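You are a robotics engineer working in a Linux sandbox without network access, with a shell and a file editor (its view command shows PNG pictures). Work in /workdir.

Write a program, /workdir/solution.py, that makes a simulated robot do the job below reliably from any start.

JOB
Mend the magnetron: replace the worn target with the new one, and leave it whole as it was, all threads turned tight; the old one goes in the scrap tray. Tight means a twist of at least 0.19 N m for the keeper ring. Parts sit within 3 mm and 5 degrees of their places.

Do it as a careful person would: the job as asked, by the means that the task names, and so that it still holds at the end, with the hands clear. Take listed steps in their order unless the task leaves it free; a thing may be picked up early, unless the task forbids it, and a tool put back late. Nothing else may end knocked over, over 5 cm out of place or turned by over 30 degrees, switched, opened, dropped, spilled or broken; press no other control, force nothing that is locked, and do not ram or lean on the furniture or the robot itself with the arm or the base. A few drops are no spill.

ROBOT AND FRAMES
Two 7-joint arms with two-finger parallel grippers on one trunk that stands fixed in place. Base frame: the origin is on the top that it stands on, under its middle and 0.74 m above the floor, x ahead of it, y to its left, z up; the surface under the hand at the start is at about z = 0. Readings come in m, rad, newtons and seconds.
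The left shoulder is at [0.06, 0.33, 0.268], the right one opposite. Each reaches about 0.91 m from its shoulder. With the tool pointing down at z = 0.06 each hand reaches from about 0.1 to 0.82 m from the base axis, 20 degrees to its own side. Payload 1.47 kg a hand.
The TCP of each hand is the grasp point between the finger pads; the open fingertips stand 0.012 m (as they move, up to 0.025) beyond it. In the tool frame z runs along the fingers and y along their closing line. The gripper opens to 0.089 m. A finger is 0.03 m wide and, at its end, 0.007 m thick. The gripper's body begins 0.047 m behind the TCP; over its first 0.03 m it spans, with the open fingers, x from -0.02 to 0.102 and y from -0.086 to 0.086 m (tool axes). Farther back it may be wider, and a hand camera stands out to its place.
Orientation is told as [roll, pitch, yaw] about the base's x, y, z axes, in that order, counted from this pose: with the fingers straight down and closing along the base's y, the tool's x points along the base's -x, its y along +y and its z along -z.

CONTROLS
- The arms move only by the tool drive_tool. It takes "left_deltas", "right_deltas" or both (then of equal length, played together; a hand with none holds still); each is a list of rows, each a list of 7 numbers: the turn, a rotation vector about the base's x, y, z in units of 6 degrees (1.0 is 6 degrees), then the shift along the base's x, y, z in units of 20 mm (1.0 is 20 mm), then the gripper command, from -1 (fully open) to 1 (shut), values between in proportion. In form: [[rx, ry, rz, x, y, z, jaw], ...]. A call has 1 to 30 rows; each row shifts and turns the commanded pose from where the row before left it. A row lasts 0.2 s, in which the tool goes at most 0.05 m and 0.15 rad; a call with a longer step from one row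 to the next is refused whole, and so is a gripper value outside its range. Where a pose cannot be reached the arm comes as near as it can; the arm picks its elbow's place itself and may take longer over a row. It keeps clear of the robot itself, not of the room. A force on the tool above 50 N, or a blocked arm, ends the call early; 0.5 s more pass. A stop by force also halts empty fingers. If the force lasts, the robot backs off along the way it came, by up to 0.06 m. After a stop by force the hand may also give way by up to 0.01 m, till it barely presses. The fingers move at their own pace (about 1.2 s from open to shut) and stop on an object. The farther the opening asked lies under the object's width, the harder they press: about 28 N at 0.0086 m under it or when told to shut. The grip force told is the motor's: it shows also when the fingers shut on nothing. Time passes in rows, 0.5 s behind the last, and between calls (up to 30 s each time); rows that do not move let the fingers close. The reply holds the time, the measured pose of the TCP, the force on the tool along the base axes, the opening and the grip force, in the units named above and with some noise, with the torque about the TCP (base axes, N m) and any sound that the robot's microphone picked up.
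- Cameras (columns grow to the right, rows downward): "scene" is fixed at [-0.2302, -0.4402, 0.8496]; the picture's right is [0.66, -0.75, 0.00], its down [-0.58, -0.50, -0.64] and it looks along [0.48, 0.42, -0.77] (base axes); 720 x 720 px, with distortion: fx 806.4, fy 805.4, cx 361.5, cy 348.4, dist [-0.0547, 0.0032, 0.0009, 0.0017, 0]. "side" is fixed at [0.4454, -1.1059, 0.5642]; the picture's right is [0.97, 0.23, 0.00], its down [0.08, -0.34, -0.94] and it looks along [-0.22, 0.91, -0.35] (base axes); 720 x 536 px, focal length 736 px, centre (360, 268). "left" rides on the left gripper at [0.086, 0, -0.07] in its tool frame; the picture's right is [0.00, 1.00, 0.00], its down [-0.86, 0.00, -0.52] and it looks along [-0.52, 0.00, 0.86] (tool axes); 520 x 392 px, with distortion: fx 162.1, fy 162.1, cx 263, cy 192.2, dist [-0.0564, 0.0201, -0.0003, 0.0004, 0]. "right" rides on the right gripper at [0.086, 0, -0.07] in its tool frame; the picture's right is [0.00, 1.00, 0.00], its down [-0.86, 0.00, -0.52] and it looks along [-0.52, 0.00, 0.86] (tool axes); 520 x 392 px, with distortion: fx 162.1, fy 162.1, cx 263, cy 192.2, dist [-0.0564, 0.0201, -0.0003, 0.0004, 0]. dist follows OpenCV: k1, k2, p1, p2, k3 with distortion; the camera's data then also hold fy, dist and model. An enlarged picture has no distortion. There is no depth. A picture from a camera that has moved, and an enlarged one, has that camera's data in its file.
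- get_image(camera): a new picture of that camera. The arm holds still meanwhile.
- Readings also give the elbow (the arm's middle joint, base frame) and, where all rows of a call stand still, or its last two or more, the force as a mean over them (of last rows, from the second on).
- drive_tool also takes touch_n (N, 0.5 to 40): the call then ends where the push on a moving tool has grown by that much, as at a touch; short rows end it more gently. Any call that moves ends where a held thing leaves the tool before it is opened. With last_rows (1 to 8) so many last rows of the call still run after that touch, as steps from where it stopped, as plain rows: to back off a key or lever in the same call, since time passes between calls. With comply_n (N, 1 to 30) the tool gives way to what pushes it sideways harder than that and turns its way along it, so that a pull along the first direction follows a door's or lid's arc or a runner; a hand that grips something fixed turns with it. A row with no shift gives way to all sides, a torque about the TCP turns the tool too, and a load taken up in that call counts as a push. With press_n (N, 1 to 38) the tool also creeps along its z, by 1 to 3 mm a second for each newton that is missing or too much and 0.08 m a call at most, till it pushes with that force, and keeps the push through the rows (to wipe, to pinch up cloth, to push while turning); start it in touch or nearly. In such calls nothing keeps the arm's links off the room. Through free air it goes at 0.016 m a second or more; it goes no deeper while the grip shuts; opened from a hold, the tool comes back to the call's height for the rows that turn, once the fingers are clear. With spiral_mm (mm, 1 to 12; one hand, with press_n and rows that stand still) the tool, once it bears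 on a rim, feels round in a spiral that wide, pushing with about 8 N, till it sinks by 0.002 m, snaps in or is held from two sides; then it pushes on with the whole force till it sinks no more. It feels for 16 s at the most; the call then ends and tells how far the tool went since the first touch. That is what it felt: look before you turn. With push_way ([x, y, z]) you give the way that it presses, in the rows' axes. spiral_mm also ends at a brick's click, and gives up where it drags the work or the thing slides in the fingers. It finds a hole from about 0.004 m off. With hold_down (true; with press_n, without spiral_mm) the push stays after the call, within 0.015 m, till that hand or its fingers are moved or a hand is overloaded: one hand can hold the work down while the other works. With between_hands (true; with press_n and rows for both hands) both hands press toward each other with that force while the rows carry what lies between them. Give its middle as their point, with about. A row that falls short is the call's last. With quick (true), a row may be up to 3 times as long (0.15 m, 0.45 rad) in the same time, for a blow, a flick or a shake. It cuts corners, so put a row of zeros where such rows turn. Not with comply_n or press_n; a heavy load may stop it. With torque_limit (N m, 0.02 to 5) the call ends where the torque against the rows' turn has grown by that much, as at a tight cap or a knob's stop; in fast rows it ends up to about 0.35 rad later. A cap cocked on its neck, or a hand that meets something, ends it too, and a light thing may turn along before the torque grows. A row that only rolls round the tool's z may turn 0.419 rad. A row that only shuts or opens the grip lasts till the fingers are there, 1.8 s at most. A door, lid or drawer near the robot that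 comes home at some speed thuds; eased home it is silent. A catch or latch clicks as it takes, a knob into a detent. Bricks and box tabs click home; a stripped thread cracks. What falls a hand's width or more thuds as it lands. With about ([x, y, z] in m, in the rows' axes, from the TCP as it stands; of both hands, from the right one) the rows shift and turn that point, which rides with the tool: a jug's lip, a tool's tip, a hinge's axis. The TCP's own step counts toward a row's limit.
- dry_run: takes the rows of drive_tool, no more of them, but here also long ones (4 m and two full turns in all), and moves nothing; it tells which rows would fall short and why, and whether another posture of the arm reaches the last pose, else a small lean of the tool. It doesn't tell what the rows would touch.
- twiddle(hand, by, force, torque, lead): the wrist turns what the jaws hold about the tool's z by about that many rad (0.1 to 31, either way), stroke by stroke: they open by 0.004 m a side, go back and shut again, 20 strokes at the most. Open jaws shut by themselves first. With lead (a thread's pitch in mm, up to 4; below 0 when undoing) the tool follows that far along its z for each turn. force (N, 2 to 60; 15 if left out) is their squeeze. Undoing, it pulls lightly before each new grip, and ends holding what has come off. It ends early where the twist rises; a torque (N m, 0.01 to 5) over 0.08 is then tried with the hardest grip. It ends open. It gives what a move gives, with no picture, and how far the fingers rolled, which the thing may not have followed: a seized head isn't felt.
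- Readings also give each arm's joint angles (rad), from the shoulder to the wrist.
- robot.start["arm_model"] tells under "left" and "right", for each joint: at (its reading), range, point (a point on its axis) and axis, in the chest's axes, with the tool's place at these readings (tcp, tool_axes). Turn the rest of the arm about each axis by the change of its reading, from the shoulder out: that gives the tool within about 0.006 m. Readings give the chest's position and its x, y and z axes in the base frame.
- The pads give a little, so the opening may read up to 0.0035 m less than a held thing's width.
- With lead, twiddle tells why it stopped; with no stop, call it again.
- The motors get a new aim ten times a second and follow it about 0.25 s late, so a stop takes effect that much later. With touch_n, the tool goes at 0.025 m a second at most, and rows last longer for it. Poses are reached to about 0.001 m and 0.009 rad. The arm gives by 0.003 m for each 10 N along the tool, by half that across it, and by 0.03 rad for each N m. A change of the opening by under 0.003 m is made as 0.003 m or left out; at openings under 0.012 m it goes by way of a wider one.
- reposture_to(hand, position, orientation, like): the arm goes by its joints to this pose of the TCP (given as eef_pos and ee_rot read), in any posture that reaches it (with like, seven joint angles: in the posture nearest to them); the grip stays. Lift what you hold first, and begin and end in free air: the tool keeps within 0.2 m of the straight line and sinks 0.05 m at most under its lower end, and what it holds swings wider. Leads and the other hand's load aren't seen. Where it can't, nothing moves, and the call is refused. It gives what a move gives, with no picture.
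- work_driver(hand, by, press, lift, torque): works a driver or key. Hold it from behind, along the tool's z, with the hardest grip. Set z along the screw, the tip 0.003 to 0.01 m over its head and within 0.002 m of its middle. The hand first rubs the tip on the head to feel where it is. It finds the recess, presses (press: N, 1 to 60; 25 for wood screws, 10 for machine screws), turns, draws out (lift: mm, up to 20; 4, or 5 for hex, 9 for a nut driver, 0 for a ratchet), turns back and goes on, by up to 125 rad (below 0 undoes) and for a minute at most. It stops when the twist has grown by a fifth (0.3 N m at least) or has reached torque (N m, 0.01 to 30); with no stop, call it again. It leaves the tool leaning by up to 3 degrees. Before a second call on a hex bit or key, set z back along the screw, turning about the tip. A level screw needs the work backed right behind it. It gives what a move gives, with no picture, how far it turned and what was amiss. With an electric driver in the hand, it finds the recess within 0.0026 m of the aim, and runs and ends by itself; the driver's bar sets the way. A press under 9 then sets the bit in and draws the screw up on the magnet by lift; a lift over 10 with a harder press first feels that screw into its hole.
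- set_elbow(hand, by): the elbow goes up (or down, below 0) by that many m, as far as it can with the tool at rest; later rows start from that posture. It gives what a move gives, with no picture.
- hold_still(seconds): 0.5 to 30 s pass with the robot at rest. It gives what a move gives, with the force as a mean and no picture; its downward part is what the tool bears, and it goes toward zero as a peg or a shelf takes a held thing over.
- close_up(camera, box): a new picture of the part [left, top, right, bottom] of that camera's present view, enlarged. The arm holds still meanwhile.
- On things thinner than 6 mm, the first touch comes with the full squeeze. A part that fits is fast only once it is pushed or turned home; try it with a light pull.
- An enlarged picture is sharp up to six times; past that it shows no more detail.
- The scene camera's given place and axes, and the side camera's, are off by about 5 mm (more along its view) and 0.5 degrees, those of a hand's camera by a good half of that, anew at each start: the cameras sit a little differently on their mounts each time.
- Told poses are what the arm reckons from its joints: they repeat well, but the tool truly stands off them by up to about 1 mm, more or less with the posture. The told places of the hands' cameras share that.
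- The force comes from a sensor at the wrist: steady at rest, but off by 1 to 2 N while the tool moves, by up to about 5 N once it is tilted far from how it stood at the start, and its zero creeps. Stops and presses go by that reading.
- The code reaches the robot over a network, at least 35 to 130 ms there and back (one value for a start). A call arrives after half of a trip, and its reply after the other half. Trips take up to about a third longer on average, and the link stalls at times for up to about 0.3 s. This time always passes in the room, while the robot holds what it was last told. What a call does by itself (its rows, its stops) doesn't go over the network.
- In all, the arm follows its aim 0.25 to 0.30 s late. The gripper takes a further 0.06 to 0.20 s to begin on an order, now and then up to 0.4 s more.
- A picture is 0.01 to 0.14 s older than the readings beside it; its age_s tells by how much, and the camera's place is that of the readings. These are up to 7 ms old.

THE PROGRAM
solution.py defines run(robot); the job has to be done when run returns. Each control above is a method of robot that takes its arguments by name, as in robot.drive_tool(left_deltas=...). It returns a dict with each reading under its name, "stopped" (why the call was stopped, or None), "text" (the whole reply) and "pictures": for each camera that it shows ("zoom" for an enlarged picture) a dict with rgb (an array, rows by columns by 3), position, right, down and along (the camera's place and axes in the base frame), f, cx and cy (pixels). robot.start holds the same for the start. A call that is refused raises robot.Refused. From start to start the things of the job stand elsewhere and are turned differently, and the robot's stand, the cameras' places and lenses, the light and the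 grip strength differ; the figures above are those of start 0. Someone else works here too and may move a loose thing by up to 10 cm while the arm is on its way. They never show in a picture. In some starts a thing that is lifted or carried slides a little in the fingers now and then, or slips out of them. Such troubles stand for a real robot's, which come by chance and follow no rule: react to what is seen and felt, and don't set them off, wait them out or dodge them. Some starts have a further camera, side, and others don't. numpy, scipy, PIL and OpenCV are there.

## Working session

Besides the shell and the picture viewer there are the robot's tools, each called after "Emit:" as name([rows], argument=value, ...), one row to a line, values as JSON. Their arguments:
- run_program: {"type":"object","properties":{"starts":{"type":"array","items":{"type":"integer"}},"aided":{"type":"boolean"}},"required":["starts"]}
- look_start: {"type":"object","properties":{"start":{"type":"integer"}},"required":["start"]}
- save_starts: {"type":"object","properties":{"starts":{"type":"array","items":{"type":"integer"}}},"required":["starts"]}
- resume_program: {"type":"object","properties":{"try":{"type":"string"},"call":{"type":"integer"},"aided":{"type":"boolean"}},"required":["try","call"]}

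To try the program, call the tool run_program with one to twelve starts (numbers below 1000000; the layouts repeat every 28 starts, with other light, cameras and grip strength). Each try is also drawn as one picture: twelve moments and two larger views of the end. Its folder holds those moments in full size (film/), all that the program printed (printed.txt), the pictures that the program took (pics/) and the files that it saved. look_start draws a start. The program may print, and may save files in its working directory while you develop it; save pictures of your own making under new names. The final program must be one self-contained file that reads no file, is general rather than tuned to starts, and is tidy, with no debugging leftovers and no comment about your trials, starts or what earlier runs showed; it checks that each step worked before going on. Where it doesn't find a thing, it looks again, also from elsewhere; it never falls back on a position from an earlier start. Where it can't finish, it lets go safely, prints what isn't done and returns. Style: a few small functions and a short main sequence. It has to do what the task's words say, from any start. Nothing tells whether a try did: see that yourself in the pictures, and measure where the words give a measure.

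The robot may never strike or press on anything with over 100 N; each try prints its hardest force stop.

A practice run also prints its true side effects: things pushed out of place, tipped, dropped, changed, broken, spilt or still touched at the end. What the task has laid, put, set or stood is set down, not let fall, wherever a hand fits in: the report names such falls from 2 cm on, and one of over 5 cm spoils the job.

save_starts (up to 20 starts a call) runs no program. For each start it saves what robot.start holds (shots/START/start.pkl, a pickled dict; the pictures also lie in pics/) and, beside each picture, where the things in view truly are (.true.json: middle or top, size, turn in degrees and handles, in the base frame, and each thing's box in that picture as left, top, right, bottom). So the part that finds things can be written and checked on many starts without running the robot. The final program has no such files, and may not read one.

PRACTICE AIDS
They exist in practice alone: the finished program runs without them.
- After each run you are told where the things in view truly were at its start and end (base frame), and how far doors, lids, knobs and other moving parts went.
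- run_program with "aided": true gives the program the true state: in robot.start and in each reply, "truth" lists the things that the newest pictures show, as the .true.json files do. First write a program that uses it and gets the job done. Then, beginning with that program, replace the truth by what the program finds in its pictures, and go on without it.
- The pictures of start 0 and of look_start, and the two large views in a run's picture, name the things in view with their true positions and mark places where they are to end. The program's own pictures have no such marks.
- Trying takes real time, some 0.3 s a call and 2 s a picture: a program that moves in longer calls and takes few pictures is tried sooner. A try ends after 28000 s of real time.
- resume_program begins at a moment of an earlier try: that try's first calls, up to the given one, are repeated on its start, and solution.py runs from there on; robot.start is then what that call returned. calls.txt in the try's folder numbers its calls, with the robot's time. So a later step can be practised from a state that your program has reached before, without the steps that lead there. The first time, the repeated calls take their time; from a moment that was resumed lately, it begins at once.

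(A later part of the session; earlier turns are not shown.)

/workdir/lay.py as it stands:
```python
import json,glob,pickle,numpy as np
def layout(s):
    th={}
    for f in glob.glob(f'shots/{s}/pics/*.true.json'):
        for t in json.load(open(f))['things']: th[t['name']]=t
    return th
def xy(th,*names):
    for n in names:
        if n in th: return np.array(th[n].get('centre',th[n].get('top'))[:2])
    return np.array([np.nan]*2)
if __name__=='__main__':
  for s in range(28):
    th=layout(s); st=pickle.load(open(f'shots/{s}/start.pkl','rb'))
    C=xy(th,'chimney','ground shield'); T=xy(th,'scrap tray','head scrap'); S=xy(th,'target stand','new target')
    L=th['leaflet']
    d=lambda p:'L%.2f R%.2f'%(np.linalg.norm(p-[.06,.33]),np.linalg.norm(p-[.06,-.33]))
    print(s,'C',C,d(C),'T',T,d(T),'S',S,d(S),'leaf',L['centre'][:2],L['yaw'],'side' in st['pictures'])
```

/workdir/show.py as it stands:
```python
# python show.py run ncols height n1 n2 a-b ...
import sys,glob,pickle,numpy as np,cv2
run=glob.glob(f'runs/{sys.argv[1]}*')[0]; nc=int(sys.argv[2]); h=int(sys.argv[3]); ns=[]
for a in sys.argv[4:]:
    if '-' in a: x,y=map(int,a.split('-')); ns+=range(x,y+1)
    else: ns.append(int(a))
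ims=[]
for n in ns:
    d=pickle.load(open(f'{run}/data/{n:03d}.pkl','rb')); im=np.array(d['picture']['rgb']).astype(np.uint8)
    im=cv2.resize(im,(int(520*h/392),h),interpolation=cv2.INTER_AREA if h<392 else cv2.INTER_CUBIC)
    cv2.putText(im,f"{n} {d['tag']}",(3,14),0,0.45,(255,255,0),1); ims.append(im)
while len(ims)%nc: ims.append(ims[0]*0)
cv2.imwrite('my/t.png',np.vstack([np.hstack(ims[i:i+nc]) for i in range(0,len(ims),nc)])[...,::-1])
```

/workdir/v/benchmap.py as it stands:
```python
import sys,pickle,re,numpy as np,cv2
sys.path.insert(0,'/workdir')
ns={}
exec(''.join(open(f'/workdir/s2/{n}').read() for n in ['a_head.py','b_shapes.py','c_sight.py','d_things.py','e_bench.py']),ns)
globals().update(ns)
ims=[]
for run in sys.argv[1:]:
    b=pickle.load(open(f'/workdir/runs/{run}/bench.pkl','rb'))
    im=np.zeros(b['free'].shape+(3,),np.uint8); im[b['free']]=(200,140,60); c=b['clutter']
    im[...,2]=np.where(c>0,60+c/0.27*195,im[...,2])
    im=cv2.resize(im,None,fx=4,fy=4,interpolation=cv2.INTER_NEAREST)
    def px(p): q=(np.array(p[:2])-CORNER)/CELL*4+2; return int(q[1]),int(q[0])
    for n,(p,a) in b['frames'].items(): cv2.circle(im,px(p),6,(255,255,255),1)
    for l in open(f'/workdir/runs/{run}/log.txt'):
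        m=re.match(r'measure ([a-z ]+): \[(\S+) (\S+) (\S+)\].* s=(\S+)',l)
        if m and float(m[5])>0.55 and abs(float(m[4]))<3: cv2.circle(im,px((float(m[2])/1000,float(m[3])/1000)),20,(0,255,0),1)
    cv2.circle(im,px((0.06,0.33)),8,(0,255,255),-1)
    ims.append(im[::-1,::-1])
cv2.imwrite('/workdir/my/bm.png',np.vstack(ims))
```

```bash
cd /workdir && for s in 23 11 16; do echo "--- $s"; grep -E "^==|^->|^!!|^cands|calibration|stopped|REFUSED" runs/018_start$s/log.txt | cut -c1-330 | head -24; grep -c dry runs/018_start$s/log.txt; done; grep -E "^measure" runs/018_start23/log.txt | head -8 | cut -c1-170
```

```text
--- 23
== survey
== survey > overview
== survey > find magnetron
cands 5866 [210.0 -20.0 0.0] tilt 0.0 turn 0.0 0.61; [215.0 170.0 0.0] tilt 0.0 turn 0.0 0.45; [240.0 180.0 0.0] tilt 0.0 turn -90.0 0.42;
== survey > find magnetron > calibrate [210.0 -20.0 0.0] tilt 0.0 turn 0.0
calibration [ -1.1  38.4 -60.4   2.2   2.3   0.9   0.5  -0.6  78.1   2.4] 0.74
-> calibrate [210.5 -20.6 78.1] tilt 0.0 turn 0.1 mount [ -1.1  38.4 -60.4   2.2   2.3   0.9]
== survey > find scrap tray
cands 6258 [200.0 235.0 0.0] tilt 0.0 turn 0.0 0.68; [200.0 185.0 0.0] tilt 0.0 turn 0.0 0.63; [220.0 185.0 0.0] tilt 0.0 turn 0.0 0.62;
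== survey > find scrap tray > examine [200.0 235.0 0.0] tilt 0.0 turn 0.0
-> examine None mount [ -1.1  38.4 -60.4   2.2   2.3   0.9]
== survey > find scrap tray > examine [200.0 185.0 0.0] tilt 0.0 turn 0.0
-> examine None mount [ -1.1  38.4 -60.4   2.2   2.3   0.9]
== survey > find scrap tray > examine [220.0 185.0 0.0] tilt 0.0 turn 0.0
-> examine None mount [ -1.1  38.4 -60.4   2.2   2.3   0.9]
cands 31 [230.0 105.0 83.1] tilt 0.0 turn 80.0 0.23; [210.0 105.0 88.1] tilt 0.0 turn 0.0 0.23; [140.0 35.0 157.1] tilt 0.0 turn 40.0 0.18;
== survey > find scrap tray > examine [230.0 105.0 83.1] tilt 0.0 turn 80.0
-> examine None mount [ -1.1  38.4 -60.4   2.2   2.3   0.9]
== survey > find scrap tray > examine [210.0 105.0 88.1] tilt 0.0 turn 0.0
-> examine None mount [ -1.1  38.4 -60.4   2.2   2.3   0.9]
== survey > find scrap tray > examine [140.0 35.0 157.1] tilt 0.0 turn 40.0
-> examine None mount [ -1.1  38.4 -60.4   2.2   2.3   0.9]
== survey > find scrap tray > overview
cands 6345 [200.0 215.0 0.0] tilt 0.0 turn 0.0 0.62; [220.0 180.0 0.0] tilt 0.0 turn 0.0 0.60; [200.0 175.0 0.0] tilt 0.0 turn 0.0 0.57;
0
--- 11
== survey
== survey > overview
== survey > find magnetron
cands 5804 [210.0 -70.0 0.0] tilt 0.0 turn 0.0 0.61; [220.0 110.0 0.0] tilt 0.0 turn 0.0 0.44; [245.0 125.0 0.0] tilt 0.0 turn -90.0 0.40;
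== survey > find magnetron > calibrate [210.0 -70.0 0.0] tilt 0.0 turn 0.0
calibration [   1.8   72.2 -120.9    5.7   -1.1   -2.6    0.4   -3.8  139.8   -2.5] 0.78
-> calibrate [210.4 -69.8 139.8] tilt 0.0 turn -0.1 mount [   1.8   72.2 -120.9    5.7   -1.1   -2.6]
== survey > find scrap tray
cands 4245 [200.0 200.0 0.0] tilt 0.0 turn 0.0 0.49; [215.0 80.0 120.8] tilt 0.0 turn 0.0 0.49; [220.0 200.0 0.0] tilt 0.0 turn 80.0 0.44;
== survey > find scrap tray > examine [200.0 200.0 0.0] tilt 0.0 turn 0.0
-> examine None mount [   1.8   72.2 -120.9    5.7   -1.1   -2.6]
== survey > find scrap tray > examine [215.0 80.0 120.8] tilt 0.0 turn 0.0
-> examine None mount [   1.8   72.2 -120.9    5.7   -1.1   -2.6]
== survey > find scrap tray > examine [220.0 200.0 0.0] tilt 0.0 turn 80.0
-> examine None mount [   1.8   72.2 -120.9    5.7   -1.1   -2.6]
cands 178 [230.0 30.0 161.8] tilt 0.0 turn 0.0 0.32; [205.0 25.0 156.8] tilt 0.0 turn 0.0 0.31; [200.0 25.0 218.8] tilt 0.0 turn 70.0 0.22;
== survey > find scrap tray > examine [230.0 30.0 161.8] tilt 0.0 turn 0.0
-> examine None mount [   1.8   72.2 -120.9    5.7   -1.1   -2.6]
== survey > find scrap tray > examine [205.0 25.0 156.8] tilt 0.0 turn 0.0
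-> examine None mount [   1.8   72.2 -120.9    5.7   -1.1   -2.6]
== survey > find scrap tray > examine [200.0 25.0 218.8] tilt 0.0 turn 70.0
-> examine None mount [   1.8   72.2 -120.9    5.7   -1.1   -2.6]
== survey > find scrap tray > overview
cands 4220 [480.0 -200.0 0.0] tilt 0.0 turn 80.0 0.45; [615.0 480.0 0.0] tilt 0.0 turn 0.0 0.40; [445.0 -310.0 0.0] tilt 0.0 turn 80.0 0.37;
0
--- 16
== survey
== survey > overview
== survey > find magnetron
cands 5816 [160.0 -170.0 0.0] tilt 0.0 turn 0.0 0.54; [165.0 10.0 0.0] tilt 0.0 turn 0.0 0.45; [170.0 55.0 0.0] tilt 0.0 turn 0.0 0.41;
== survey > find magnetron > calibrate [160.0 -170.0 0.0] tilt 0.0 turn 0.0
calibration [ 0.1  1.8 -3.5  3.7 -1.4 10.5  0.3 -2.  -0.1 -2.1] 0.8
-> calibrate [160.3 -170.0 -0.1] tilt 0.0 turn -0.1 mount [ 0.1  1.8 -3.5  3.7 -1.4 10.5]
== survey > find scrap tray
cands 9655 [165.0 30.0 0.0] tilt 0.0 turn 0.0 0.90; [185.0 30.0 0.0] tilt 0.0 turn 0.0 0.74; [175.0 10.0 0.0] tilt 0.0 turn 0.0 0.65;
== survey > find scrap tray > examine [165.0 30.0 0.0] tilt 0.0 turn 0.0
-> examine [166.5 28.1 0.5] tilt 0.0 turn -0.2 mount [ 0.1  1.8 -3.5  3.7 -1.4 10.5]
== survey > find new target on its stand
cands 12197 [205.0 -380.0 0.0] tilt 0.0 turn 0.0 0.62; [-25.0 0.0 0.0] tilt 0.0 turn 0.0 0.34; [10.0 5.0 0.0] tilt 0.0 turn 0.0 0.33;
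== survey > find new target on its stand > examine [205.0 -380.0 0.0] tilt 0.0 turn 0.0
!! examine Mishap the hand cannot get there
== survey > find new target on its stand > examine [-25.0 0.0 0.0] tilt 0.0 turn 0.0
-> examine None mount [ 0.1  1.8 -3.5  3.7 -1.4 10.5]
== survey > find new target on its stand > examine [10.0 5.0 0.0] tilt 0.0 turn 0.0
-> examine None mount [ 0.1  1.8 -3.5  3.7 -1.4 10.5]
cands 755 [205.0 65.0 4.5] tilt 0.0 turn 0.0 0.35; [205.0 -10.0 4.5] tilt 0.0 turn 0.0 0.33; [130.0 75.0 17.6] tilt 0.0 turn 0.0 0.31;
== survey > find new target on its stand > examine [205.0 65.0 4.5] tilt 0.0 turn 0.0
-> examine None mount [ 0.1  1.8 -3.5  3.7 -1.4 10.5]
== survey > find new target on its stand > examine [205.0 -10.0 4.5] tilt 0.0 turn 0.0
-> examine None mount [ 0.1  1.8 -3.5  3.7 -1.4 10.5]
357
measure scrap tray: [198.6 227.6 11.7] tilt 3.0 turn 0.5 s=0.24 d=(-1.4 -7.4 11.7) | true [0.215, 0.18, 0.013] z[0.0, 0.025] yaw -90.0 tilt 0
measure scrap tray: [196.8 233.9 6.0] tilt 7.7 turn 1.2 s=0.24 d=(1.8 1.4 6.0) | true [0.215, 0.18, 0.013] z[0.0, 0.025] yaw -90.0 tilt 0
measure scrap tray: [186.9 232.2 0.2] tilt 0.0 turn 9.2 s=0.13 d=(-0.6 -2.8 0.2) | true [0.215, 0.18, 0.013] z[0.0, 0.025] yaw -90.0 tilt 0
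measure scrap tray: [195.3 231.4 1.5] tilt 0.0 turn 80.0 s=0.12 d=(0.3 -1.1 1.5) | true [0.215, 0.18, 0.013] z[0.0, 0.025] yaw -90.0 tilt 0
measure scrap tray: [187.4 224.9 4.3] tilt 0.0 turn 20.1 s=0.12 d=(-0.1 -0.1 4.3) | true [0.215, 0.18, 0.013] z[0.0, 0.025] yaw -90.0 tilt 0
measure scrap tray: [207.5 228.5 11.9] tilt 6.8 turn 4.1 s=0.22 d=(0.0 -4.0 11.9) | true [0.215, 0.18, 0.013] z[0.0, 0.025] yaw -90.0 tilt 0
measure scrap tray: [210.7 236.2 -0.4] tilt 0.0 turn 78.8 s=0.12 d=(-4.3 1.2 -0.4) | true [0.215, 0.18, 0.013] z[0.0, 0.025] yaw -90.0 tilt 0
measure scrap tray: [207.6 184.8 15.9] tilt 4.5 turn 0.3 s=0.44 d=(7.6 -0.2 15.9) | true [0.215, 0.18, 0.013] z[0.0, 0.025] yaw -90.0 tilt 0
```

```bash
cd /workdir && python lay.py | cut -c1-200; grep -n "dry" runs/018_start16/log.txt | head -12 | cut -c1-200;  grep -n -B3 -A3 "50 N\|force on the tool was\|blocked" runs/018_start16/log.txt | cut -c1-330 | head -30
```

```text
0 C [ 0.21 -0.02] L0.38 R0.34 T [0.215 0.18 ] L0.22 R0.53 S [ 0.067 -0.162] L0.49 R0.17 leaf [0.502, -0.114] -93.0 True
1 C [ 0.21 -0.02] L0.38 R0.34 T [0.215 0.18 ] L0.22 R0.53 S [ 0.139 -0.171] L0.51 R0.18 leaf [0.519, -0.125] -86.0 True
2 C [ 0.21 -0.02] L0.38 R0.34 T [0.215 0.18 ] L0.22 R0.53 S [ 0.07  -0.175] L0.51 R0.16 leaf [0.505, -0.057] -103.0 True
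3 C [ 0.21 -0.02] L0.38 R0.34 T [0.215 0.18 ] L0.22 R0.53 S [ 0.076 -0.137] L0.47 R0.19 leaf [0.493, -0.112] -101.0 True
4 C [ 0.21 -0.12] L0.47 R0.26 T [0.215 0.08 ] L0.29 R0.44 S [ 0.309 -0.196] L0.58 R0.28 leaf [0.505, -0.276] -88.0 True
5 C [0.26 0.23] L0.22 R0.59 T [0.265 0.43 ] L0.23 R0.79 S [0.322 0.069] L0.37 R0.48 leaf [0.498, 0.254] -84.0 True
6 C [0.26 0.23] L0.22 R0.59 T [0.265 0.43 ] L0.23 R0.79 S [0.156 0.172] L0.18 R0.51 leaf [0.497, 0.24] -100.0 True
7 C [ 0.21 -0.12] L0.47 R0.26 T [0.215 0.08 ] L0.29 R0.44 S [ 0.242 -0.319] L0.67 R0.18 leaf [0.457, -0.358] -70.0 True
8 C [ 0.21 -0.02] L0.38 R0.34 T [0.215 0.18 ] L0.22 R0.53 S [ 0.194 -0.143] L0.49 R0.23 leaf [0.506, 0.014] -98.0 True
9 C [0.26 0.13] L0.28 R0.50 T [0.265 0.33 ] L0.21 R0.69 S [ 0.132 -0.033] L0.37 R0.31 leaf [0.528, 0.098] -85.0 True
10 C [ 0.21 -0.02] L0.38 R0.34 T [0.215 0.18 ] L0.22 R0.53 S [ 0.249 -0.22 ] L0.58 R0.22 leaf [0.53, -0.113] -91.0 True
11 C [ 0.21 -0.07] L0.43 R0.30 T [0.215 0.13 ] L0.25 R0.49 S [ 0.077 -0.121] L0.45 R0.21 leaf [0.445, -0.259] -107.0 True
12 C [0.26 0.13] L0.28 R0.50 T [0.265 0.33 ] L0.21 R0.69 S [ 0.213 -0.023] L0.38 R0.34 leaf [0.533, -0.003] -95.0 True
13 C [0.26 0.13] L0.28 R0.50 T [0.265 0.33 ] L0.21 R0.69 S [0.127 0.042] L0.30 R0.38 leaf [0.501, 0.073] -72.0 True
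14 C [0.26 0.13] L0.28 R0.50 T [0.265 0.33 ] L0.21 R0.69 S [ 0.182 -0.079] L0.43 R0.28 leaf [0.497, -0.04] -95.0 True
15 C [0.26 0.23] L0.22 R0.59 T [0.265 0.43 ] L0.23 R0.79 S [0.334 0.09 ] L0.36 R0.50 leaf [0.505, 0.058] -87.0 True
16 C [ 0.16 -0.17] L0.51 R0.19 T [0.165 0.03 ] L0.32 R0.38 S [ 0.207 -0.378] L0.72 R0.15 leaf [0.355, -0.364] -90.0 True
17 C [0.26 0.13] L0.28 R0.50 T [0.265 0.33 ] L0.21 R0.69 S [ 0.167 -0.014] L0.36 R0.33 leaf [0.511, -0.037] -88.0 True
18 C [ 0.21 -0.12] L0.47 R0.26 T [0.215 0.08 ] L0.29 R0.44 S [ 0.312 -0.235] L0.62 R0.27 leaf [0.519, -0.087] -86.0 True
19 C [0.26 0.23] L0.22 R0.59 T [0.265 0.43 ] L0.23 R0.79 S [0.218 0.105] L0.27 R0.46 leaf [0.471, 0.242] -91.0 True
20 C [0.26 0.23] L0.22 R0.59 T [0.265 0.43 ] L0.23 R0.79 S [0.112 0.123] L0.21 R0.46 leaf [0.452, 0.245] -89.0 True
21 C [ 0.21 -0.02] L0.38 R0.34 T [0.215 0.18 ] L0.22 R0.53 S [ 0.173 -0.243] L0.58 R0.14 leaf [0.541, -0.138] -89.0 True
22 C [0.26 0.23] L0.22 R0.59 T [0.265 0.43 ] L0.23 R0.79 S [0.219 0.087] L0.29 R0.45 leaf [0.512, 0.023] -70.0 True
23 C [ 0.21 -0.02] L0.38 R0.34 T [0.215 0.18 ] L0.22 R0.53 S [ 0.333 -0.213] L0.61 R0.30 leaf [0.529, -0.16] -89.0 True
24 C [ 0.21 -0.02] L0.38 R0.34 T [0.215 0.18 ] L0.22 R0.53 S [ 0.204 -0.223] L0.57 R0.18 leaf [0.502, -0.203] -99.0 True
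25 C [0.26 0.13] L0.28 R0.50 T [0.265 0.33 ] L0.21 R0.69 S [ 0.173 -0.001] L0.35 R0.35 leaf [0.5, -0.004] -71.0 True
26 C [0.21 0.03] L0.34 R0.39 T [0.215 0.23 ] L0.18 R0.58 S [ 0.093 -0.137] L0.47 R0.20 leaf [0.528, 0.028] -93.0 True
27 C [ 0.21 -0.07] L0.43 R0.30 T [0.215 0.13 ] L0.25 R0.49 S [ 0.096 -0.135] L0.47 R0.20 leaf [0.501, -0.057] -91.0 True
24:   dry left hand would fall short: row 4, 5, 6, 7, 8, 9, 10 (row 4: the arm would meet the other arm; short by 0.0 m and 0.14 rad; no clear posture reaches the last po
25:   dry left hand would fall short: row 4, 5, 6, 7, 8 (row 4: the arm would meet the other arm; short by 0.0 m and 0.14 rad; no clear posture reaches the last pose from
26:   dry left hand would fall short: row 3, 4, 5, 6, 7, 8 (row 3: the arm would meet the other arm; short by 0.0 m and 0.314 rad; another posture of the arm reaches the 
27:   dry left hand would fall short: row 3, 4, 5, 6, 7, 8, 9, 10 (row 3: the arm would meet the other arm; short by 0.003 m and 0.087 rad; no clear posture reaches the l
57:   dry left hand would fall short: row 6, 7, 8, 9, 10, 11 (row 6: the arm would meet the other arm; short by 0.007 m and 0.0 rad; no clear posture reaches the last pos
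58:   dry left hand would fall short: row 6, 7, 8, 9, 10, 11, 12 (row 6: the arm would meet the other arm; short by 0.004 m and 0.0 rad; no clear posture reaches the last
59:   dry left hand would fall short: row 6, 7, 8, 9, 10, 11 (row 6: the arm would meet the other arm; short by 0.019 m and 0.0 rad; no clear posture reaches the last pos
60:   dry left hand would fall short: row 7, 8, 9, 10, 11 (row 7: the arm would meet the other arm; short by 0.046 m and 0.052 rad; no clear posture reaches the last pose
61:   dry left hand would fall short: row 6, 7, 8, 9, 10, 11, 12 (row 6: the arm would meet the other arm; short by 0.008 m and 0.0 rad; no clear posture reaches the last
62:   dry left hand would fall short: row 6, 7, 8, 9 (row 6: the arm would meet the other arm; short by 0.012 m and 0.0 rad; no clear posture reaches the last pose from h
63:   dry left hand would fall short: row 6, 7, 8, 9, 10, 11, 12 (row 6: the arm would meet the other arm; short by 0.01 m and 0.0 rad; no clear posture reaches the last 
64:   dry left hand would fall short: row 7, 8, 9, 10 (row 7: the arm would meet the other arm; short by 0.041 m and 0.017 rad; another posture of the arm reaches the las
375-   dry left hand would fall short: row 2, 3, 4, 5, 6, 7, 8, 9, 10, 11, 12, 13 (row 2: the arm would meet the other arm; short by 0.036 m and 0.017 rad; no clear postur
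376-!! examine Mishap the hand cannot get there
377-== survey > find new target on its stand > examine [600.0 295.0 0.0] tilt 0.0 turn 0.0
378:   #319 172.8 drive 30 p=[0.5487, 0.2098, 0.1258] r=[-0.004, -0.005, 1.984] F=[0.2, 0.2, 0.1] T=[-0.04, 0.04, -0.01] w=0.0888 g=0.1  head pan, tilt: [-0.237, 1.204] | stopped in row 30 (left hand): the force on the tool passed its limit at 50 N (the readings are from after the stop); the commanded pose is now the measured on
379-!! examine Mishap the arm was held up
380-cands 775 [205.0 65.0 4.5] tilt 0.0 turn 0.0 0.39; [210.0 85.0 25.5] tilt 0.0 turn 0.0 0.36; [215.0 -10.0 17.6] tilt 0.0 turn 0.0 0.29;
381-== survey > find new target on its stand > examine [205.0 65.0 4.5] tilt 0.0 turn 0.0
```

```bash
cd /workdir && grep -n -B4 -A2 "stopped" runs/018_start11/log.txt | cut -c1-380 | head -30; grep -n -B4 -A2 "stopped" runs/018_start16/log.txt | cut -c1-380 | head -30
```

```text
158-measure scrap tray: [492.8 -219.5 2.5] tilt 0.0 turn 21.4 s=0.15 d=(5.3 -4.5 2.5) | true [0.215, 0.13, 0.013] z[0.0, 0.025] yaw -90.0 tilt 0
159--> examine None mount [   1.8   72.2 -120.9    5.7   -1.1   -2.6]
160-== survey > find scrap tray > examine [615.0 480.0 0.0] tilt 0.0 turn 0.0
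161-   #86 149.6 drive 30 p=[0.5918, 0.3808, 0.1216] r=[-0.049, 0.033, 2.485] F=[-23.2, -12.3, 2.6] T=[0.95, -2.4, -2.44] w=0.0888 g=0.0  
162:   #87 151.1 drive 6 p=[0.5997, 0.4372, 0.1207] r=[-0.079, 0.042, 2.365] F=[-0.6, 0.7, -1.3] T=[-0.08, -0.07, -0.02] w=0.0888 g=0.0  stopped in row 5 (left hand): the force on the tool passed its limit at 53 N (the readings are from after the stop); the commanded pose is now the measured one
163-!! examine Mishap the arm was held up
164-== survey > find scrap tray > examine [445.0 -310.0 0.0] tilt 0.0 turn 80.0
374-   dry left hand would fall short: row 2, 3, 4, 5, 6, 7, 8, 9, 10, 11, 12 (row 2: the arm would meet the other arm; short by 0.036 m and 0.017 rad; no clear posture re
375-   dry left hand would fall short: row 2, 3, 4, 5, 6, 7, 8, 9, 10, 11, 12, 13 (row 2: the arm would meet the other arm; short by 0.036 m and 0.017 rad; no clear postur
376-!! examine Mishap the hand cannot get there
377-== survey > find new target on its stand > examine [600.0 295.0 0.0] tilt 0.0 turn 0.0
378:   #319 172.8 drive 30 p=[0.5487, 0.2098, 0.1258] r=[-0.004, -0.005, 1.984] F=[0.2, 0.2, 0.1] T=[-0.04, 0.04, -0.01] w=0.0888 g=0.1  head pan, tilt: [-0.237, 1.204] | stopped in row 30 (left hand): the force on the tool passed its limit at 50 N (the readings are from after the stop); the commanded pose is now the measured one
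379-!! examine Mishap the arm was held up
380-cands 775 [205.0 65.0 4.5] tilt 0.0 turn 0.0 0.39; [210.0 85.0 25.5] tilt 0.0 turn 0.0 0.36; [215.0 -10.0 17.6] tilt 0.0 turn 0.0 0.29;
```

```bash
cd /workdir && grep -v "   dry" runs/018_start21/log.txt | awk '/== take_off shutter/{f=1} f' | grep -E "^== .*(close_on|release|find|examine|empty)|^->|^!!|^cands|stopped|heard|^chose|measure (shutter|ground)" | cut -c1-250 | awk '!/^measure/ || !seen[$2 NR%1]++ || 1' | grep -v "s=0.[0-4]" | head -70
```

```text
chose cost 0.00 strain 0.02 of 110 at [ 0.2102 -0.0852  0.1432] yaw 3.14 lean [ 0.  0. -0.] [3.142 0.    0.   ]
measure shutter: [210.0 -85.4 100.3] tilt 0.0 turn 90.1 s=0.67 d=(-0.2 -0.2 -0.6) | true [0.21, -0.045, 0.116] z[0.101, 0.131] yaw -90.0 tilt 0
== take_off shutter > pick > close_on
   #58 101.5 drive 7 p=[0.2104, -0.0855, 0.1668] r=[0.002, 0.0, 3.142] F=[-0.6, 0.1, -1.3] T=[-0.04, -0.09, -0.01] w=0.022 g=26.9  heard: pop
measure shutter: [210.4 -84.8 125.6] tilt 0.0 turn 89.9 s=0.63 d=(-0.1 0.1 0.6) | true [0.21, -0.045, 0.14] z[0.125, 0.156] yaw -90.0 tilt 0
   #61 104.7 drive 12 p=[0.3049, -0.2472, 0.0734] r=[0.0, 0.002, 3.142] F=[-0.4, 0.3, -0.2] T=[-0.03, -0.07, 0.0] w=0.0 g=13.7  stopped in row 12 (left hand): the held thing left the tool; the commanded pose is now the measured one
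!! put Mishap it slipped out of the fingers
!! park Mishap it slipped out of the fingers
!! take_off Mishap it slipped out of the fingers
== empty_hand
== take_off shutter > pick > approach > find shutter
chose cost 0.00 strain 0.02 of 143 at [ 0.3049 -0.2048  0.21  ] yaw 3.20 lean [ 0.  0. -0.]
chose cost 0.00 strain 0.00 of 143 at [ 0.3049 -0.2048  0.21  ] yaw 2.00 lean [0. 0. 0.]
chose cost 0.00 strain 0.02 of 143 at [ 0.3049 -0.2048  0.21  ] yaw 0.80 lean [0. 0. 0.]
cands 1904 [282.8 -226.1 0.0] tilt 0.0 turn 80.0 0.66; [290.0 -93.3 0.0] tilt 0.0 turn -90.0 0.44; [238.1 -118.2 0.0] tilt 0.0 turn -40.0 0.43;
== take_off shutter > pick > approach > find shutter > examine [282.8 -226.1 0.0] tilt 0.0 turn 80.0
chose cost 0.00 strain 0.02 of 143 at [ 0.29   -0.185   0.1243] yaw 1.09 lean [0. 0. 0.]
chose cost 0.00 strain 0.02 of 143 at [ 0.29   -0.185   0.1243] yaw 2.89 lean [0. 0. 0.]
measure shutter: [283.1 -227.8 -0.6] tilt 0.0 turn 83.9 s=0.76 d=(0.4 -1.7 -0.6) | true [0.287, -0.188, 0.015] z[0.0, 0.03] yaw -96.0 tilt 0
measure shutter: [283.1 -227.8 -0.6] tilt 0.0 turn 83.9 s=0.75 d=(2.9 -1.7 -0.6) | true [0.287, -0.188, 0.015] z[0.0, 0.03] yaw -96.0 tilt 0
-> examine [283.1 -227.8 -0.6] tilt 0.0 turn 83.9 mount [ 2.5 -3.  -1.3 -0.3  0.   3.4]
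chose cost 0.00 strain 0.02 of 95 at [ 0.2831 -0.2278  0.0417] yaw 3.04 lean [ 0.  0. -0.] [3.142 0.    0.   ]
measure shutter: [283.8 -227.5 -0.3] tilt 0.0 turn 84.1 s=0.70 d=(0.6 0.3 0.2) | true [0.287, -0.188, 0.015] z[0.0, 0.03] yaw -96.0 tilt 0
== take_off shutter > pick > close_on
measure shutter: [282.6 -226.9 32.8] tilt 0.0 turn 84.0 s=0.63 d=(-0.5 0.6 0.2) | true [0.287, -0.187, 0.048] z[0.033, 0.063] yaw -96.0 tilt 0
chose cost 0.00 strain 0.02 of 103 at [ 0.3015 -0.2471  0.042 ] yaw 3.04 lean [-0.  0. -0.]
measure shutter: [300.8 -246.5 32.9] tilt 0.0 turn 84.1 s=0.68 d=(0.0 -0.2 0.1) | true [0.305, -0.207, 0.048] z[0.033, 0.063] yaw -96.0 tilt 0
   #96 150.0 drive 19 p=[0.3019, -0.2472, 0.0418] r=[0.004, 0.0, 3.035] F=[-0.3, -0.4, 0.0] T=[0.01, -0.1, -0.02] w=0.022 g=27.8 touch_n=4 stopped in row 19 (left hand): the force on the tool changed by as much as was asked; the commanded pose now li
== take_off shutter > park > put > release [300.6 -246.5 0.0] tilt 0.0 turn 84.0
measure shutter: [301.1 -246.8 -0.2] tilt 0.0 turn 84.2 s=0.70 d=(0.1 -0.1 -1.2) | true [0.305, -0.207, 0.015] z[0.0, 0.03] yaw -96.0 tilt 0
== empty_hand
chose cost 0.01 strain 0.00 of 1860 at [ 0.2104 -0.0198  0.1033] yaw 1.92 lean [ 0.  0. -0.] [3.491 0.    0.   ]
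== take_off chimney > pick > close_on
chose cost 0.00 strain 0.00 of 99 at [ 0.2199 -0.1699  0.0283] yaw 1.92 lean [-0. -0.  0.]
   #117 179.3 drive 19 p=[0.2201, -0.1709, 0.0283] r=[0.005, -0.002, 1.92] F=[-0.3, -0.3, -0.5] T=[0.0, -0.08, 0.0] w=0.0521 g=27.1 touch_n=4 stopped in row 19 (left hand): the force on the tool changed by as much as was asked; the commanded pose now
== take_off chimney > park > put > release [220.0 -170.0 0.0] tilt 0.0 turn -0.1
== empty_hand
chose cost 0.10 strain 0.00 of 1272 at [ 0.2104 -0.0198  0.0762] yaw 1.92 lean [ 0.  0. -0.] [3.491 0.    0.   ]
measure ground shield: [210.1 -19.7 31.9] tilt 0.0 turn -0.1 s=0.78 d=(-0.2 0.1 -0.1) | true [0.21, -0.02, 0.057] z[0.032, 0.082] yaw -90.0 tilt 0
== take_off ground shield > pick > close_on
   #130 199.4 drive 13 p=[0.2106, -0.019, 0.1264] r=[0.002, -0.004, 1.916] F=[-0.4, -0.3, -2.6] T=[0.05, -0.07, 0.0] w=0.0593 g=27.3  heard: pop
measure ground shield: [210.6 -18.7 82.1] tilt 0.0 turn -0.1 s=0.86 d=(-0.0 -0.1 -0.2) | true [0.211, -0.019, 0.107] z[0.082, 0.132] yaw -90.0 tilt 0
   #133 201.9 drive 12 p=[0.1269, -0.0967, 0.106] r=[-0.004, -0.002, 1.92] F=[-0.3, 0.0, -0.2] T=[0.0, -0.05, 0.0] w=0.008 g=1.8  stopped in row 7 (left hand): the held thing left the tool; the commanded pose is now the measured one
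!! put Mishap it slipped out of the fingers
!! park Mishap it slipped out of the fingers
!! take_off Mishap it slipped out of the fingers
== empty_hand
== take_off ground shield > pick > approach > find ground shield
chose cost 0.00 strain 0.02 of 143 at [ 0.1271 -0.0964  0.21  ] yaw 2.93 lean [ 0.  0. -0.]
chose cost 0.00 strain 0.00 of 143 at [ 0.1271 -0.0964  0.21  ] yaw 1.73 lean [ 0.  0. -0.]
chose cost 0.00 strain 0.02 of 143 at [ 0.1271 -0.0964  0.21  ] yaw 0.53 lean [0. 0. 0.]
cands 1232 [185.0 -160.2 29.6] tilt 90.0 turn 0.0 0.42; [157.1 -177.1 31.5] tilt 90.0 turn 0.0 0.38; [94.8 -55.0 29.6] tilt 90.0 turn 0.0 0.37;
== take_off ground shield > pick > approach > find ground shield > examine [185.0 -160.2 29.6] tilt 90.0 turn 0.0
chose cost 0.00 strain 0.02 of 143 at [ 0.185  -0.135   0.1396] yaw 0.93 lean [ 0.  0. -0.]
chose cost 0.00 strain 0.02 of 143 at [ 0.185  -0.135   0.1396] yaw 2.73 lean [0. 0. 0.]
-> examine None mount [ 2.5 -3.  -1.3 -0.3  0.   3.4]
== take_off ground shield > pick > approach > find ground shield > examine [157.1 -177.1 31.5] tilt 90.0 turn 0.0
chose cost 0.00 strain 0.02 of 143 at [ 0.175  -0.195   0.1415] yaw 2.69 lean [0. 0. 0.]
chose cost 0.00 strain 0.02 of 143 at [ 0.175  -0.195   0.1415] yaw 0.89 lean [ 0.  0. -0.]
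-> examine None mount [ 2.5 -3.  -1.3 -0.3  0.   3.4]
== take_off ground shield > pick > approach > find ground shield > examine [94.8 -55.0 29.6] tilt 90.0 turn 0.0
chose cost 0.00 strain 0.02 of 143 at [ 0.12   -0.055   0.1396] yaw 0.83 lean [ 0.  0. -0.]
chose cost 0.00 strain 0.02 of 143 at [ 0.12   -0.055   0.1396] yaw 2.63 lean [0. 0. 0.]
-> examine None mount [ 2.5 -3.  -1.3 -0.3  0.   3.4]
cands 1120 [200.0 -69.8 46.5] tilt 90.0 turn 0.0 0.47; [10.0 -68.1 21.0] tilt 45.8 turn 0.0 0.44; [220.0 -64.8 46.5] tilt 90.0 turn 0.0 0.43;
== take_off ground shield > pick > approach > find ground shield > examine [200.0 -69.8 46.5] tilt 90.0 turn 0.0
chose cost 0.00 strain 0.02 of 143 at [ 0.2    -0.095   0.1565] yaw 2.79 lean [0. 0. 0.]
chose cost 0.00 strain 0.02 of 143 at [ 0.2    -0.095   0.1565] yaw 0.99 lean [ 0.  0. -0.]
-> examine None mount [ 2.5 -3.  -1.3 -0.3  0.   3.4]
== take_off ground shield > pick > approach > find ground shield > examine [10.0 -68.1 21.0] tilt 45.8 turn 0.0
```

View /workdir/runs/018_start21/film.png

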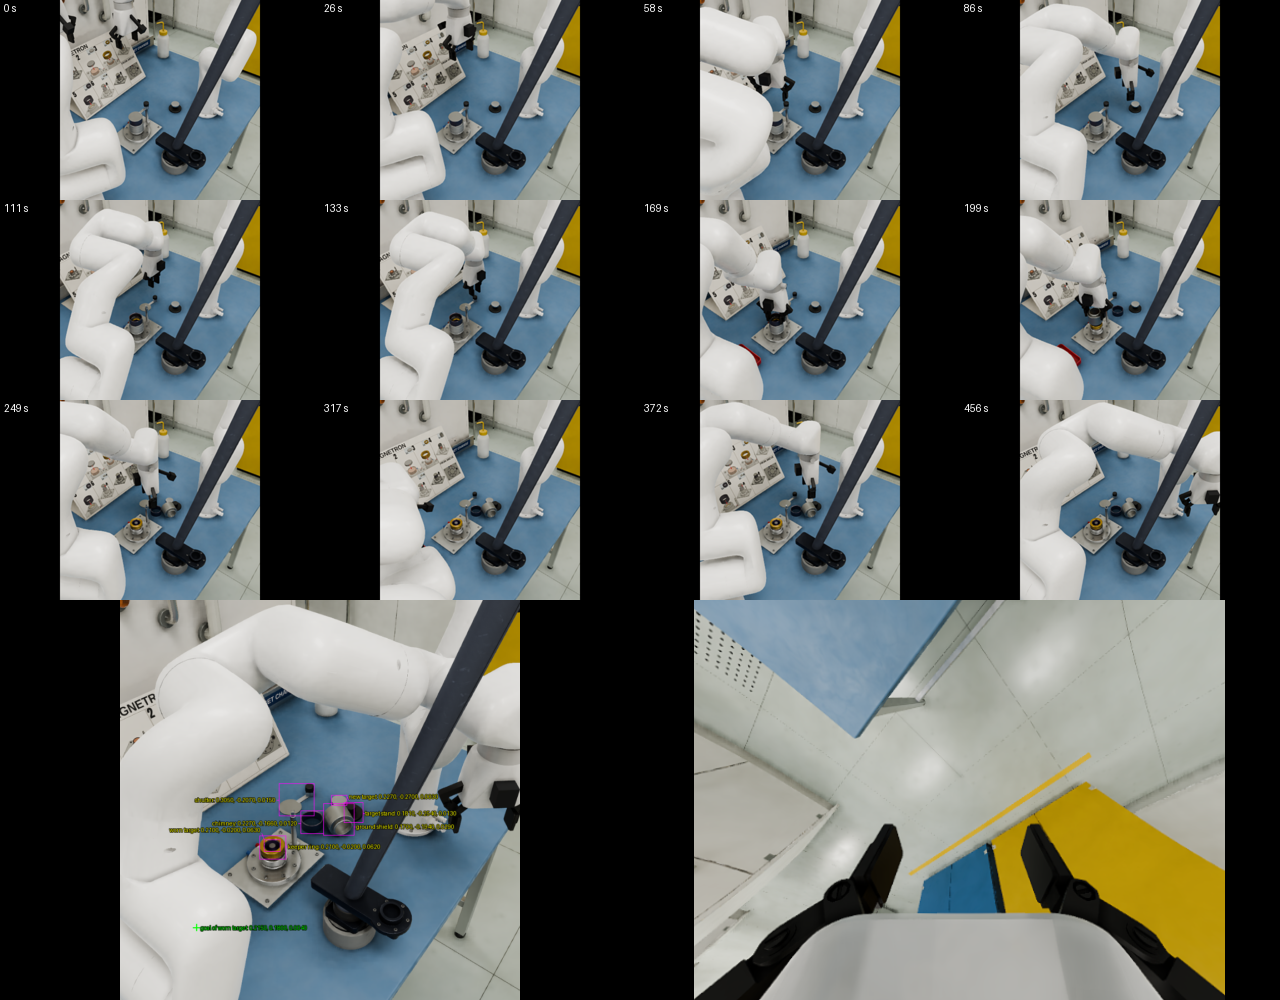

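```bash
cd /workdir && grep -v "   dry" runs/018_start21/log.txt | awk '/examine \[10.0 -68.1/{f=1} f' | grep -E "^== .*(close_on|release|examine|overview)|^->|^!! (exam|appr)|^cands|stopped|heard|measure (ground)" | grep -v "s=0.[0-3]" | sed 's/take_off ground shield > pick > approach > //; s/mount.*//' | cut -c1-230 | head -60; python show.py 018_start21 3 392 31-36
```

```text
== find ground shield > examine [10.0 -68.1 21.0] tilt 45.8 turn 0.0
!! examine Mishap the hand cannot get there
== find ground shield > examine [220.0 -64.8 46.5] tilt 90.0 turn 0.0
-> examine None 
== find ground shield > overview
cands 736 [678.1 275.0 50.9] tilt 134.2 turn 0.0 0.50; [678.1 255.0 50.9] tilt 134.2 turn 0.0 0.49; [683.1 235.0 50.9] tilt 134.2 turn 0.0 0.43;
== find ground shield > examine [678.1 275.0 50.9] tilt 134.2 turn 0.0
   #252 300.2 drive 30 p=[0.5996, 0.1985, 0.1384] r=[-0.072, -0.006, 1.84] F=[-0.9, -0.6, -1.7] T=[0.06, -0.12, 0.01] w=0.0889 g=0.1  stopped in row 28 (left hand): the force on the tool passed its limit at 74 N (the readings are 
!! examine Mishap the arm was held up
== find ground shield > examine [678.1 255.0 50.9] tilt 134.2 turn 0.0
   #254 301.9 drive 6 p=[0.6024, 0.1946, 0.1377] r=[-0.091, 0.007, 1.904] F=[-0.4, 0.1, -1.6] T=[-0.04, -0.04, -0.01] w=0.0889 g=0.0  stopped in row 4 (left hand): the force on the tool passed its limit at 61 N (the readings are f
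!! examine Mishap the arm was held up
== find ground shield > examine [683.1 235.0 50.9] tilt 134.2 turn 0.0
   #256 303.3 drive 6 p=[0.605, 0.1913, 0.1371] r=[-0.113, 0.018, 1.953] F=[-1.2, 0.4, -1.8] T=[-0.08, -0.12, -0.01] w=0.0889 g=0.1  stopped in row 4 (left hand): the force on the tool passed its limit at 63 N (the readings are fr
!! examine Mishap the arm was held up
cands 3846 [220.0 166.9 25.4] tilt 45.8 turn 0.0 0.58; [235.0 84.7 52.2] tilt 90.0 turn 0.0 0.56; [205.2 165.0 34.0] tilt 90.0 turn 0.0 0.53;
== find ground shield > examine [220.0 166.9 25.4] tilt 45.8 turn 0.0
-> examine None 
== find ground shield > examine [235.0 84.7 52.2] tilt 90.0 turn 0.0
-> examine None 
== find ground shield > examine [205.2 165.0 34.0] tilt 90.0 turn 0.0
-> examine None 
== find ground shield > overview
cands 988 [157.1 -172.1 45.1] tilt 90.0 turn 0.0 0.41; [-45.0 -88.1 50.9] tilt 134.2 turn 0.0 0.39; [-21.9 -200.0 21.0] tilt 45.8 turn 0.0 0.38;
== find ground shield > examine [157.1 -172.1 45.1] tilt 90.0 turn 0.0
-> examine None 
== find ground shield > examine [-45.0 -88.1 50.9] tilt 134.2 turn 0.0
-> examine None 
== find ground shield > examine [-21.9 -200.0 21.0] tilt 45.8 turn 0.0
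-> examine None 
cands 3764 [230.0 166.9 25.4] tilt 45.8 turn 0.0 0.49; [585.0 316.9 21.0] tilt 45.8 turn 0.0 0.48; [515.0 316.9 21.0] tilt 45.8 turn 0.0 0.48;
== find ground shield > examine [230.0 166.9 25.4] tilt 45.8 turn 0.0
!! examine Mishap the hand cannot get there
== find ground shield > examine [585.0 316.9 21.0] tilt 45.8 turn 0.0
!! examine Mishap the hand cannot get there
== find ground shield > examine [515.0 316.9 21.0] tilt 45.8 turn 0.0
!! examine Mishap the hand cannot get there
== find ground shield > overview
!! approach Mishap the hand cannot get there
!! approach Mishap the hand cannot get there
!! approach Mishap the hand cannot get there
!! approach Mishap the hand cannot get there
!! approach Mishap the hand cannot get there
!! approach Mishap the hand cannot get there
!! approach Mishap the hand cannot get there
```

View /workdir/my/t.png

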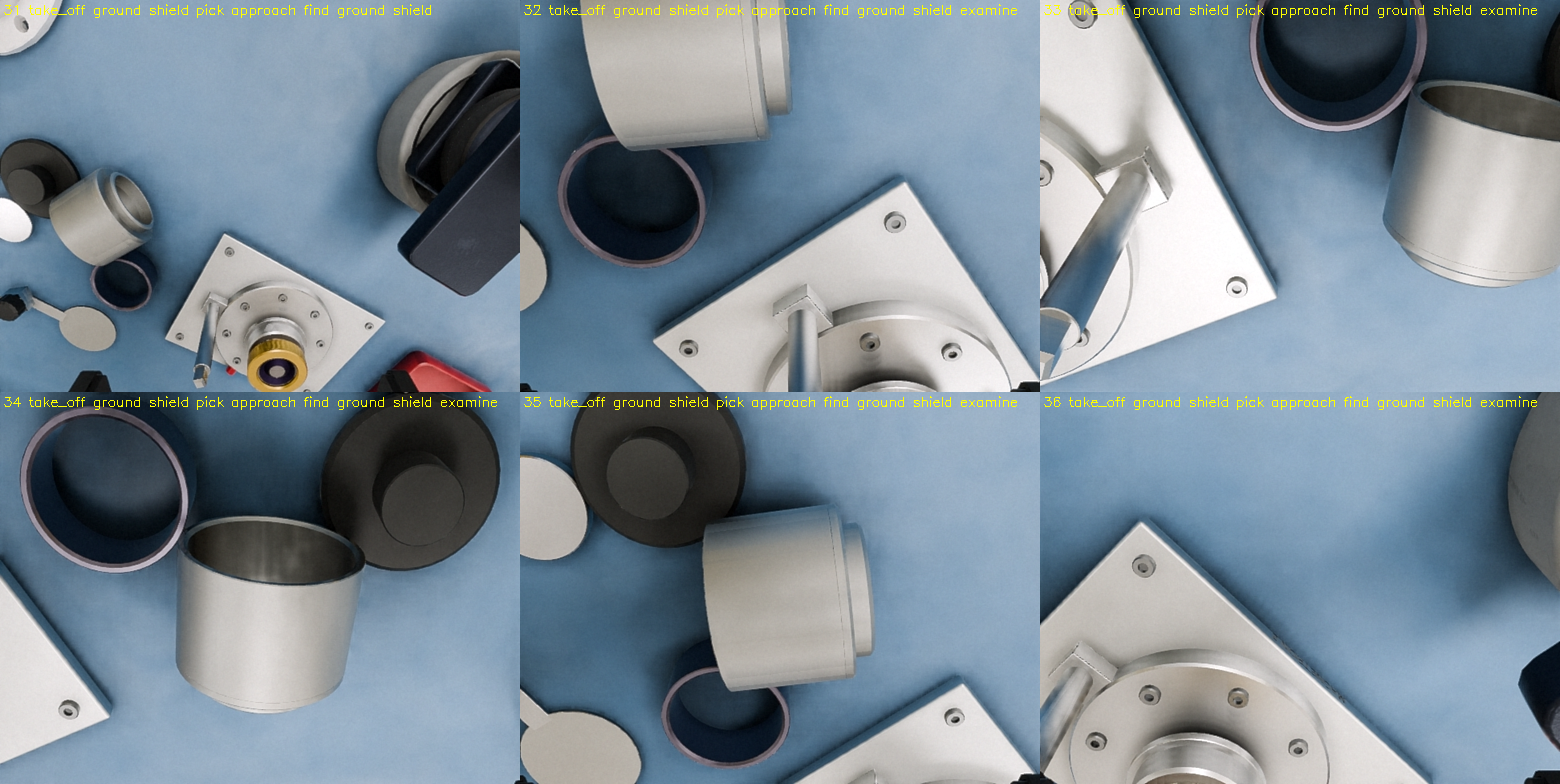

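```bash
cd /workdir && grep -n "measure ground" runs/018_start21/log.txt | sed -n '3,18p' | cut -c1-190; python v/benchmap.py 018_start21
```

```text
249:measure ground shield: [188.9 -165.4 24.1] tilt 90.0 turn 0.0 s=0.12 d=(3.9 -5.1 -5.5) | true [0.17, -0.194, 0.029] z[-0.006, 0.064] yaw -122.0 tilt 90
250:measure ground shield: [165.3 -112.0 46.8] tilt 134.2 turn 0.0 s=0.14 d=(-1.9 0.2 -4.1) | true [0.17, -0.194, 0.029] z[-0.006, 0.064] yaw -122.0 tilt 90
251:measure ground shield: [204.6 -141.6 6.4] tilt 22.9 turn 0.0 s=0.12 d=(0.1 1.4 -4.9) | true [0.17, -0.194, 0.029] z[-0.006, 0.064] yaw -122.0 tilt 90
252:measure ground shield: [188.6 -153.3 54.3] tilt 157.1 turn 0.0 s=0.12 d=(-2.0 1.2 -1.2) | true [0.17, -0.194, 0.029] z[-0.006, 0.064] yaw -122.0 tilt 90
253:measure ground shield: [195.9 -118.9 60.5] tilt 157.1 turn 0.0 s=0.10 d=(0.9 -3.7 -4.4) | true [0.17, -0.194, 0.029] z[-0.006, 0.064] yaw -122.0 tilt 90
254:measure ground shield: [210.3 -161.5 2.8] tilt 22.9 turn 0.0 s=0.12 d=(3.3 -4.5 -8.4) | true [0.17, -0.194, 0.029] z[-0.006, 0.064] yaw -122.0 tilt 90
255:measure ground shield: [192.4 -137.1 7.2] tilt 22.9 turn 0.0 s=0.11 d=(-0.1 -1.9 -4.1) | true [0.17, -0.194, 0.029] z[-0.006, 0.064] yaw -122.0 tilt 90
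264:measure ground shield: [153.5 -181.0 32.4] tilt 90.0 turn 0.0 s=0.15 d=(-3.7 -3.9 0.9) | true [0.17, -0.194, 0.029] z[-0.006, 0.064] yaw -122.0 tilt 90
265:measure ground shield: [191.3 -183.9 74.1] tilt 157.1 turn 0.0 s=0.17 d=(-0.7 1.7 -1.3) | true [0.17, -0.194, 0.029] z[-0.006, 0.064] yaw -122.0 tilt 90
266:measure ground shield: [190.6 -201.7 32.8] tilt 0.0 turn 0.0 s=0.17 d=(0.6 0.8 1.6) | true [0.17, -0.194, 0.029] z[-0.006, 0.064] yaw -122.0 tilt 90
267:measure ground shield: [192.9 -200.7 73.5] tilt 157.1 turn 0.0 s=0.14 d=(0.9 3.7 1.3) | true [0.17, -0.194, 0.029] z[-0.006, 0.064] yaw -122.0 tilt 90
268:measure ground shield: [182.4 -194.6 73.1] tilt 157.1 turn 0.0 s=0.17 d=(-0.6 -1.5 1.0) | true [0.17, -0.194, 0.029] z[-0.006, 0.064] yaw -122.0 tilt 90
269:measure ground shield: [189.6 -158.9 68.5] tilt 134.2 turn 0.0 s=0.15 d=(-0.4 2.9 -1.7) | true [0.17, -0.194, 0.029] z[-0.006, 0.064] yaw -122.0 tilt 90
270:measure ground shield: [190.0 -196.7 70.7] tilt 180.0 turn 0.0 s=0.15 d=(5.0 -4.2 -3.7) | true [0.17, -0.194, 0.029] z[-0.006, 0.064] yaw -122.0 tilt 90
279:measure ground shield: [95.8 -56.8 26.5] tilt 90.0 turn 0.0 s=0.09 d=(1.1 -1.8 -3.1) | true [0.17, -0.194, 0.029] z[-0.006, 0.064] yaw -122.0 tilt 90
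280:measure ground shield: [115.2 -69.5 24.0] tilt 45.8 turn 0.0 s=0.14 d=(-2.6 0.8 3.0) | true [0.17, -0.194, 0.029] z[-0.006, 0.064] yaw -122.0 tilt 90
```

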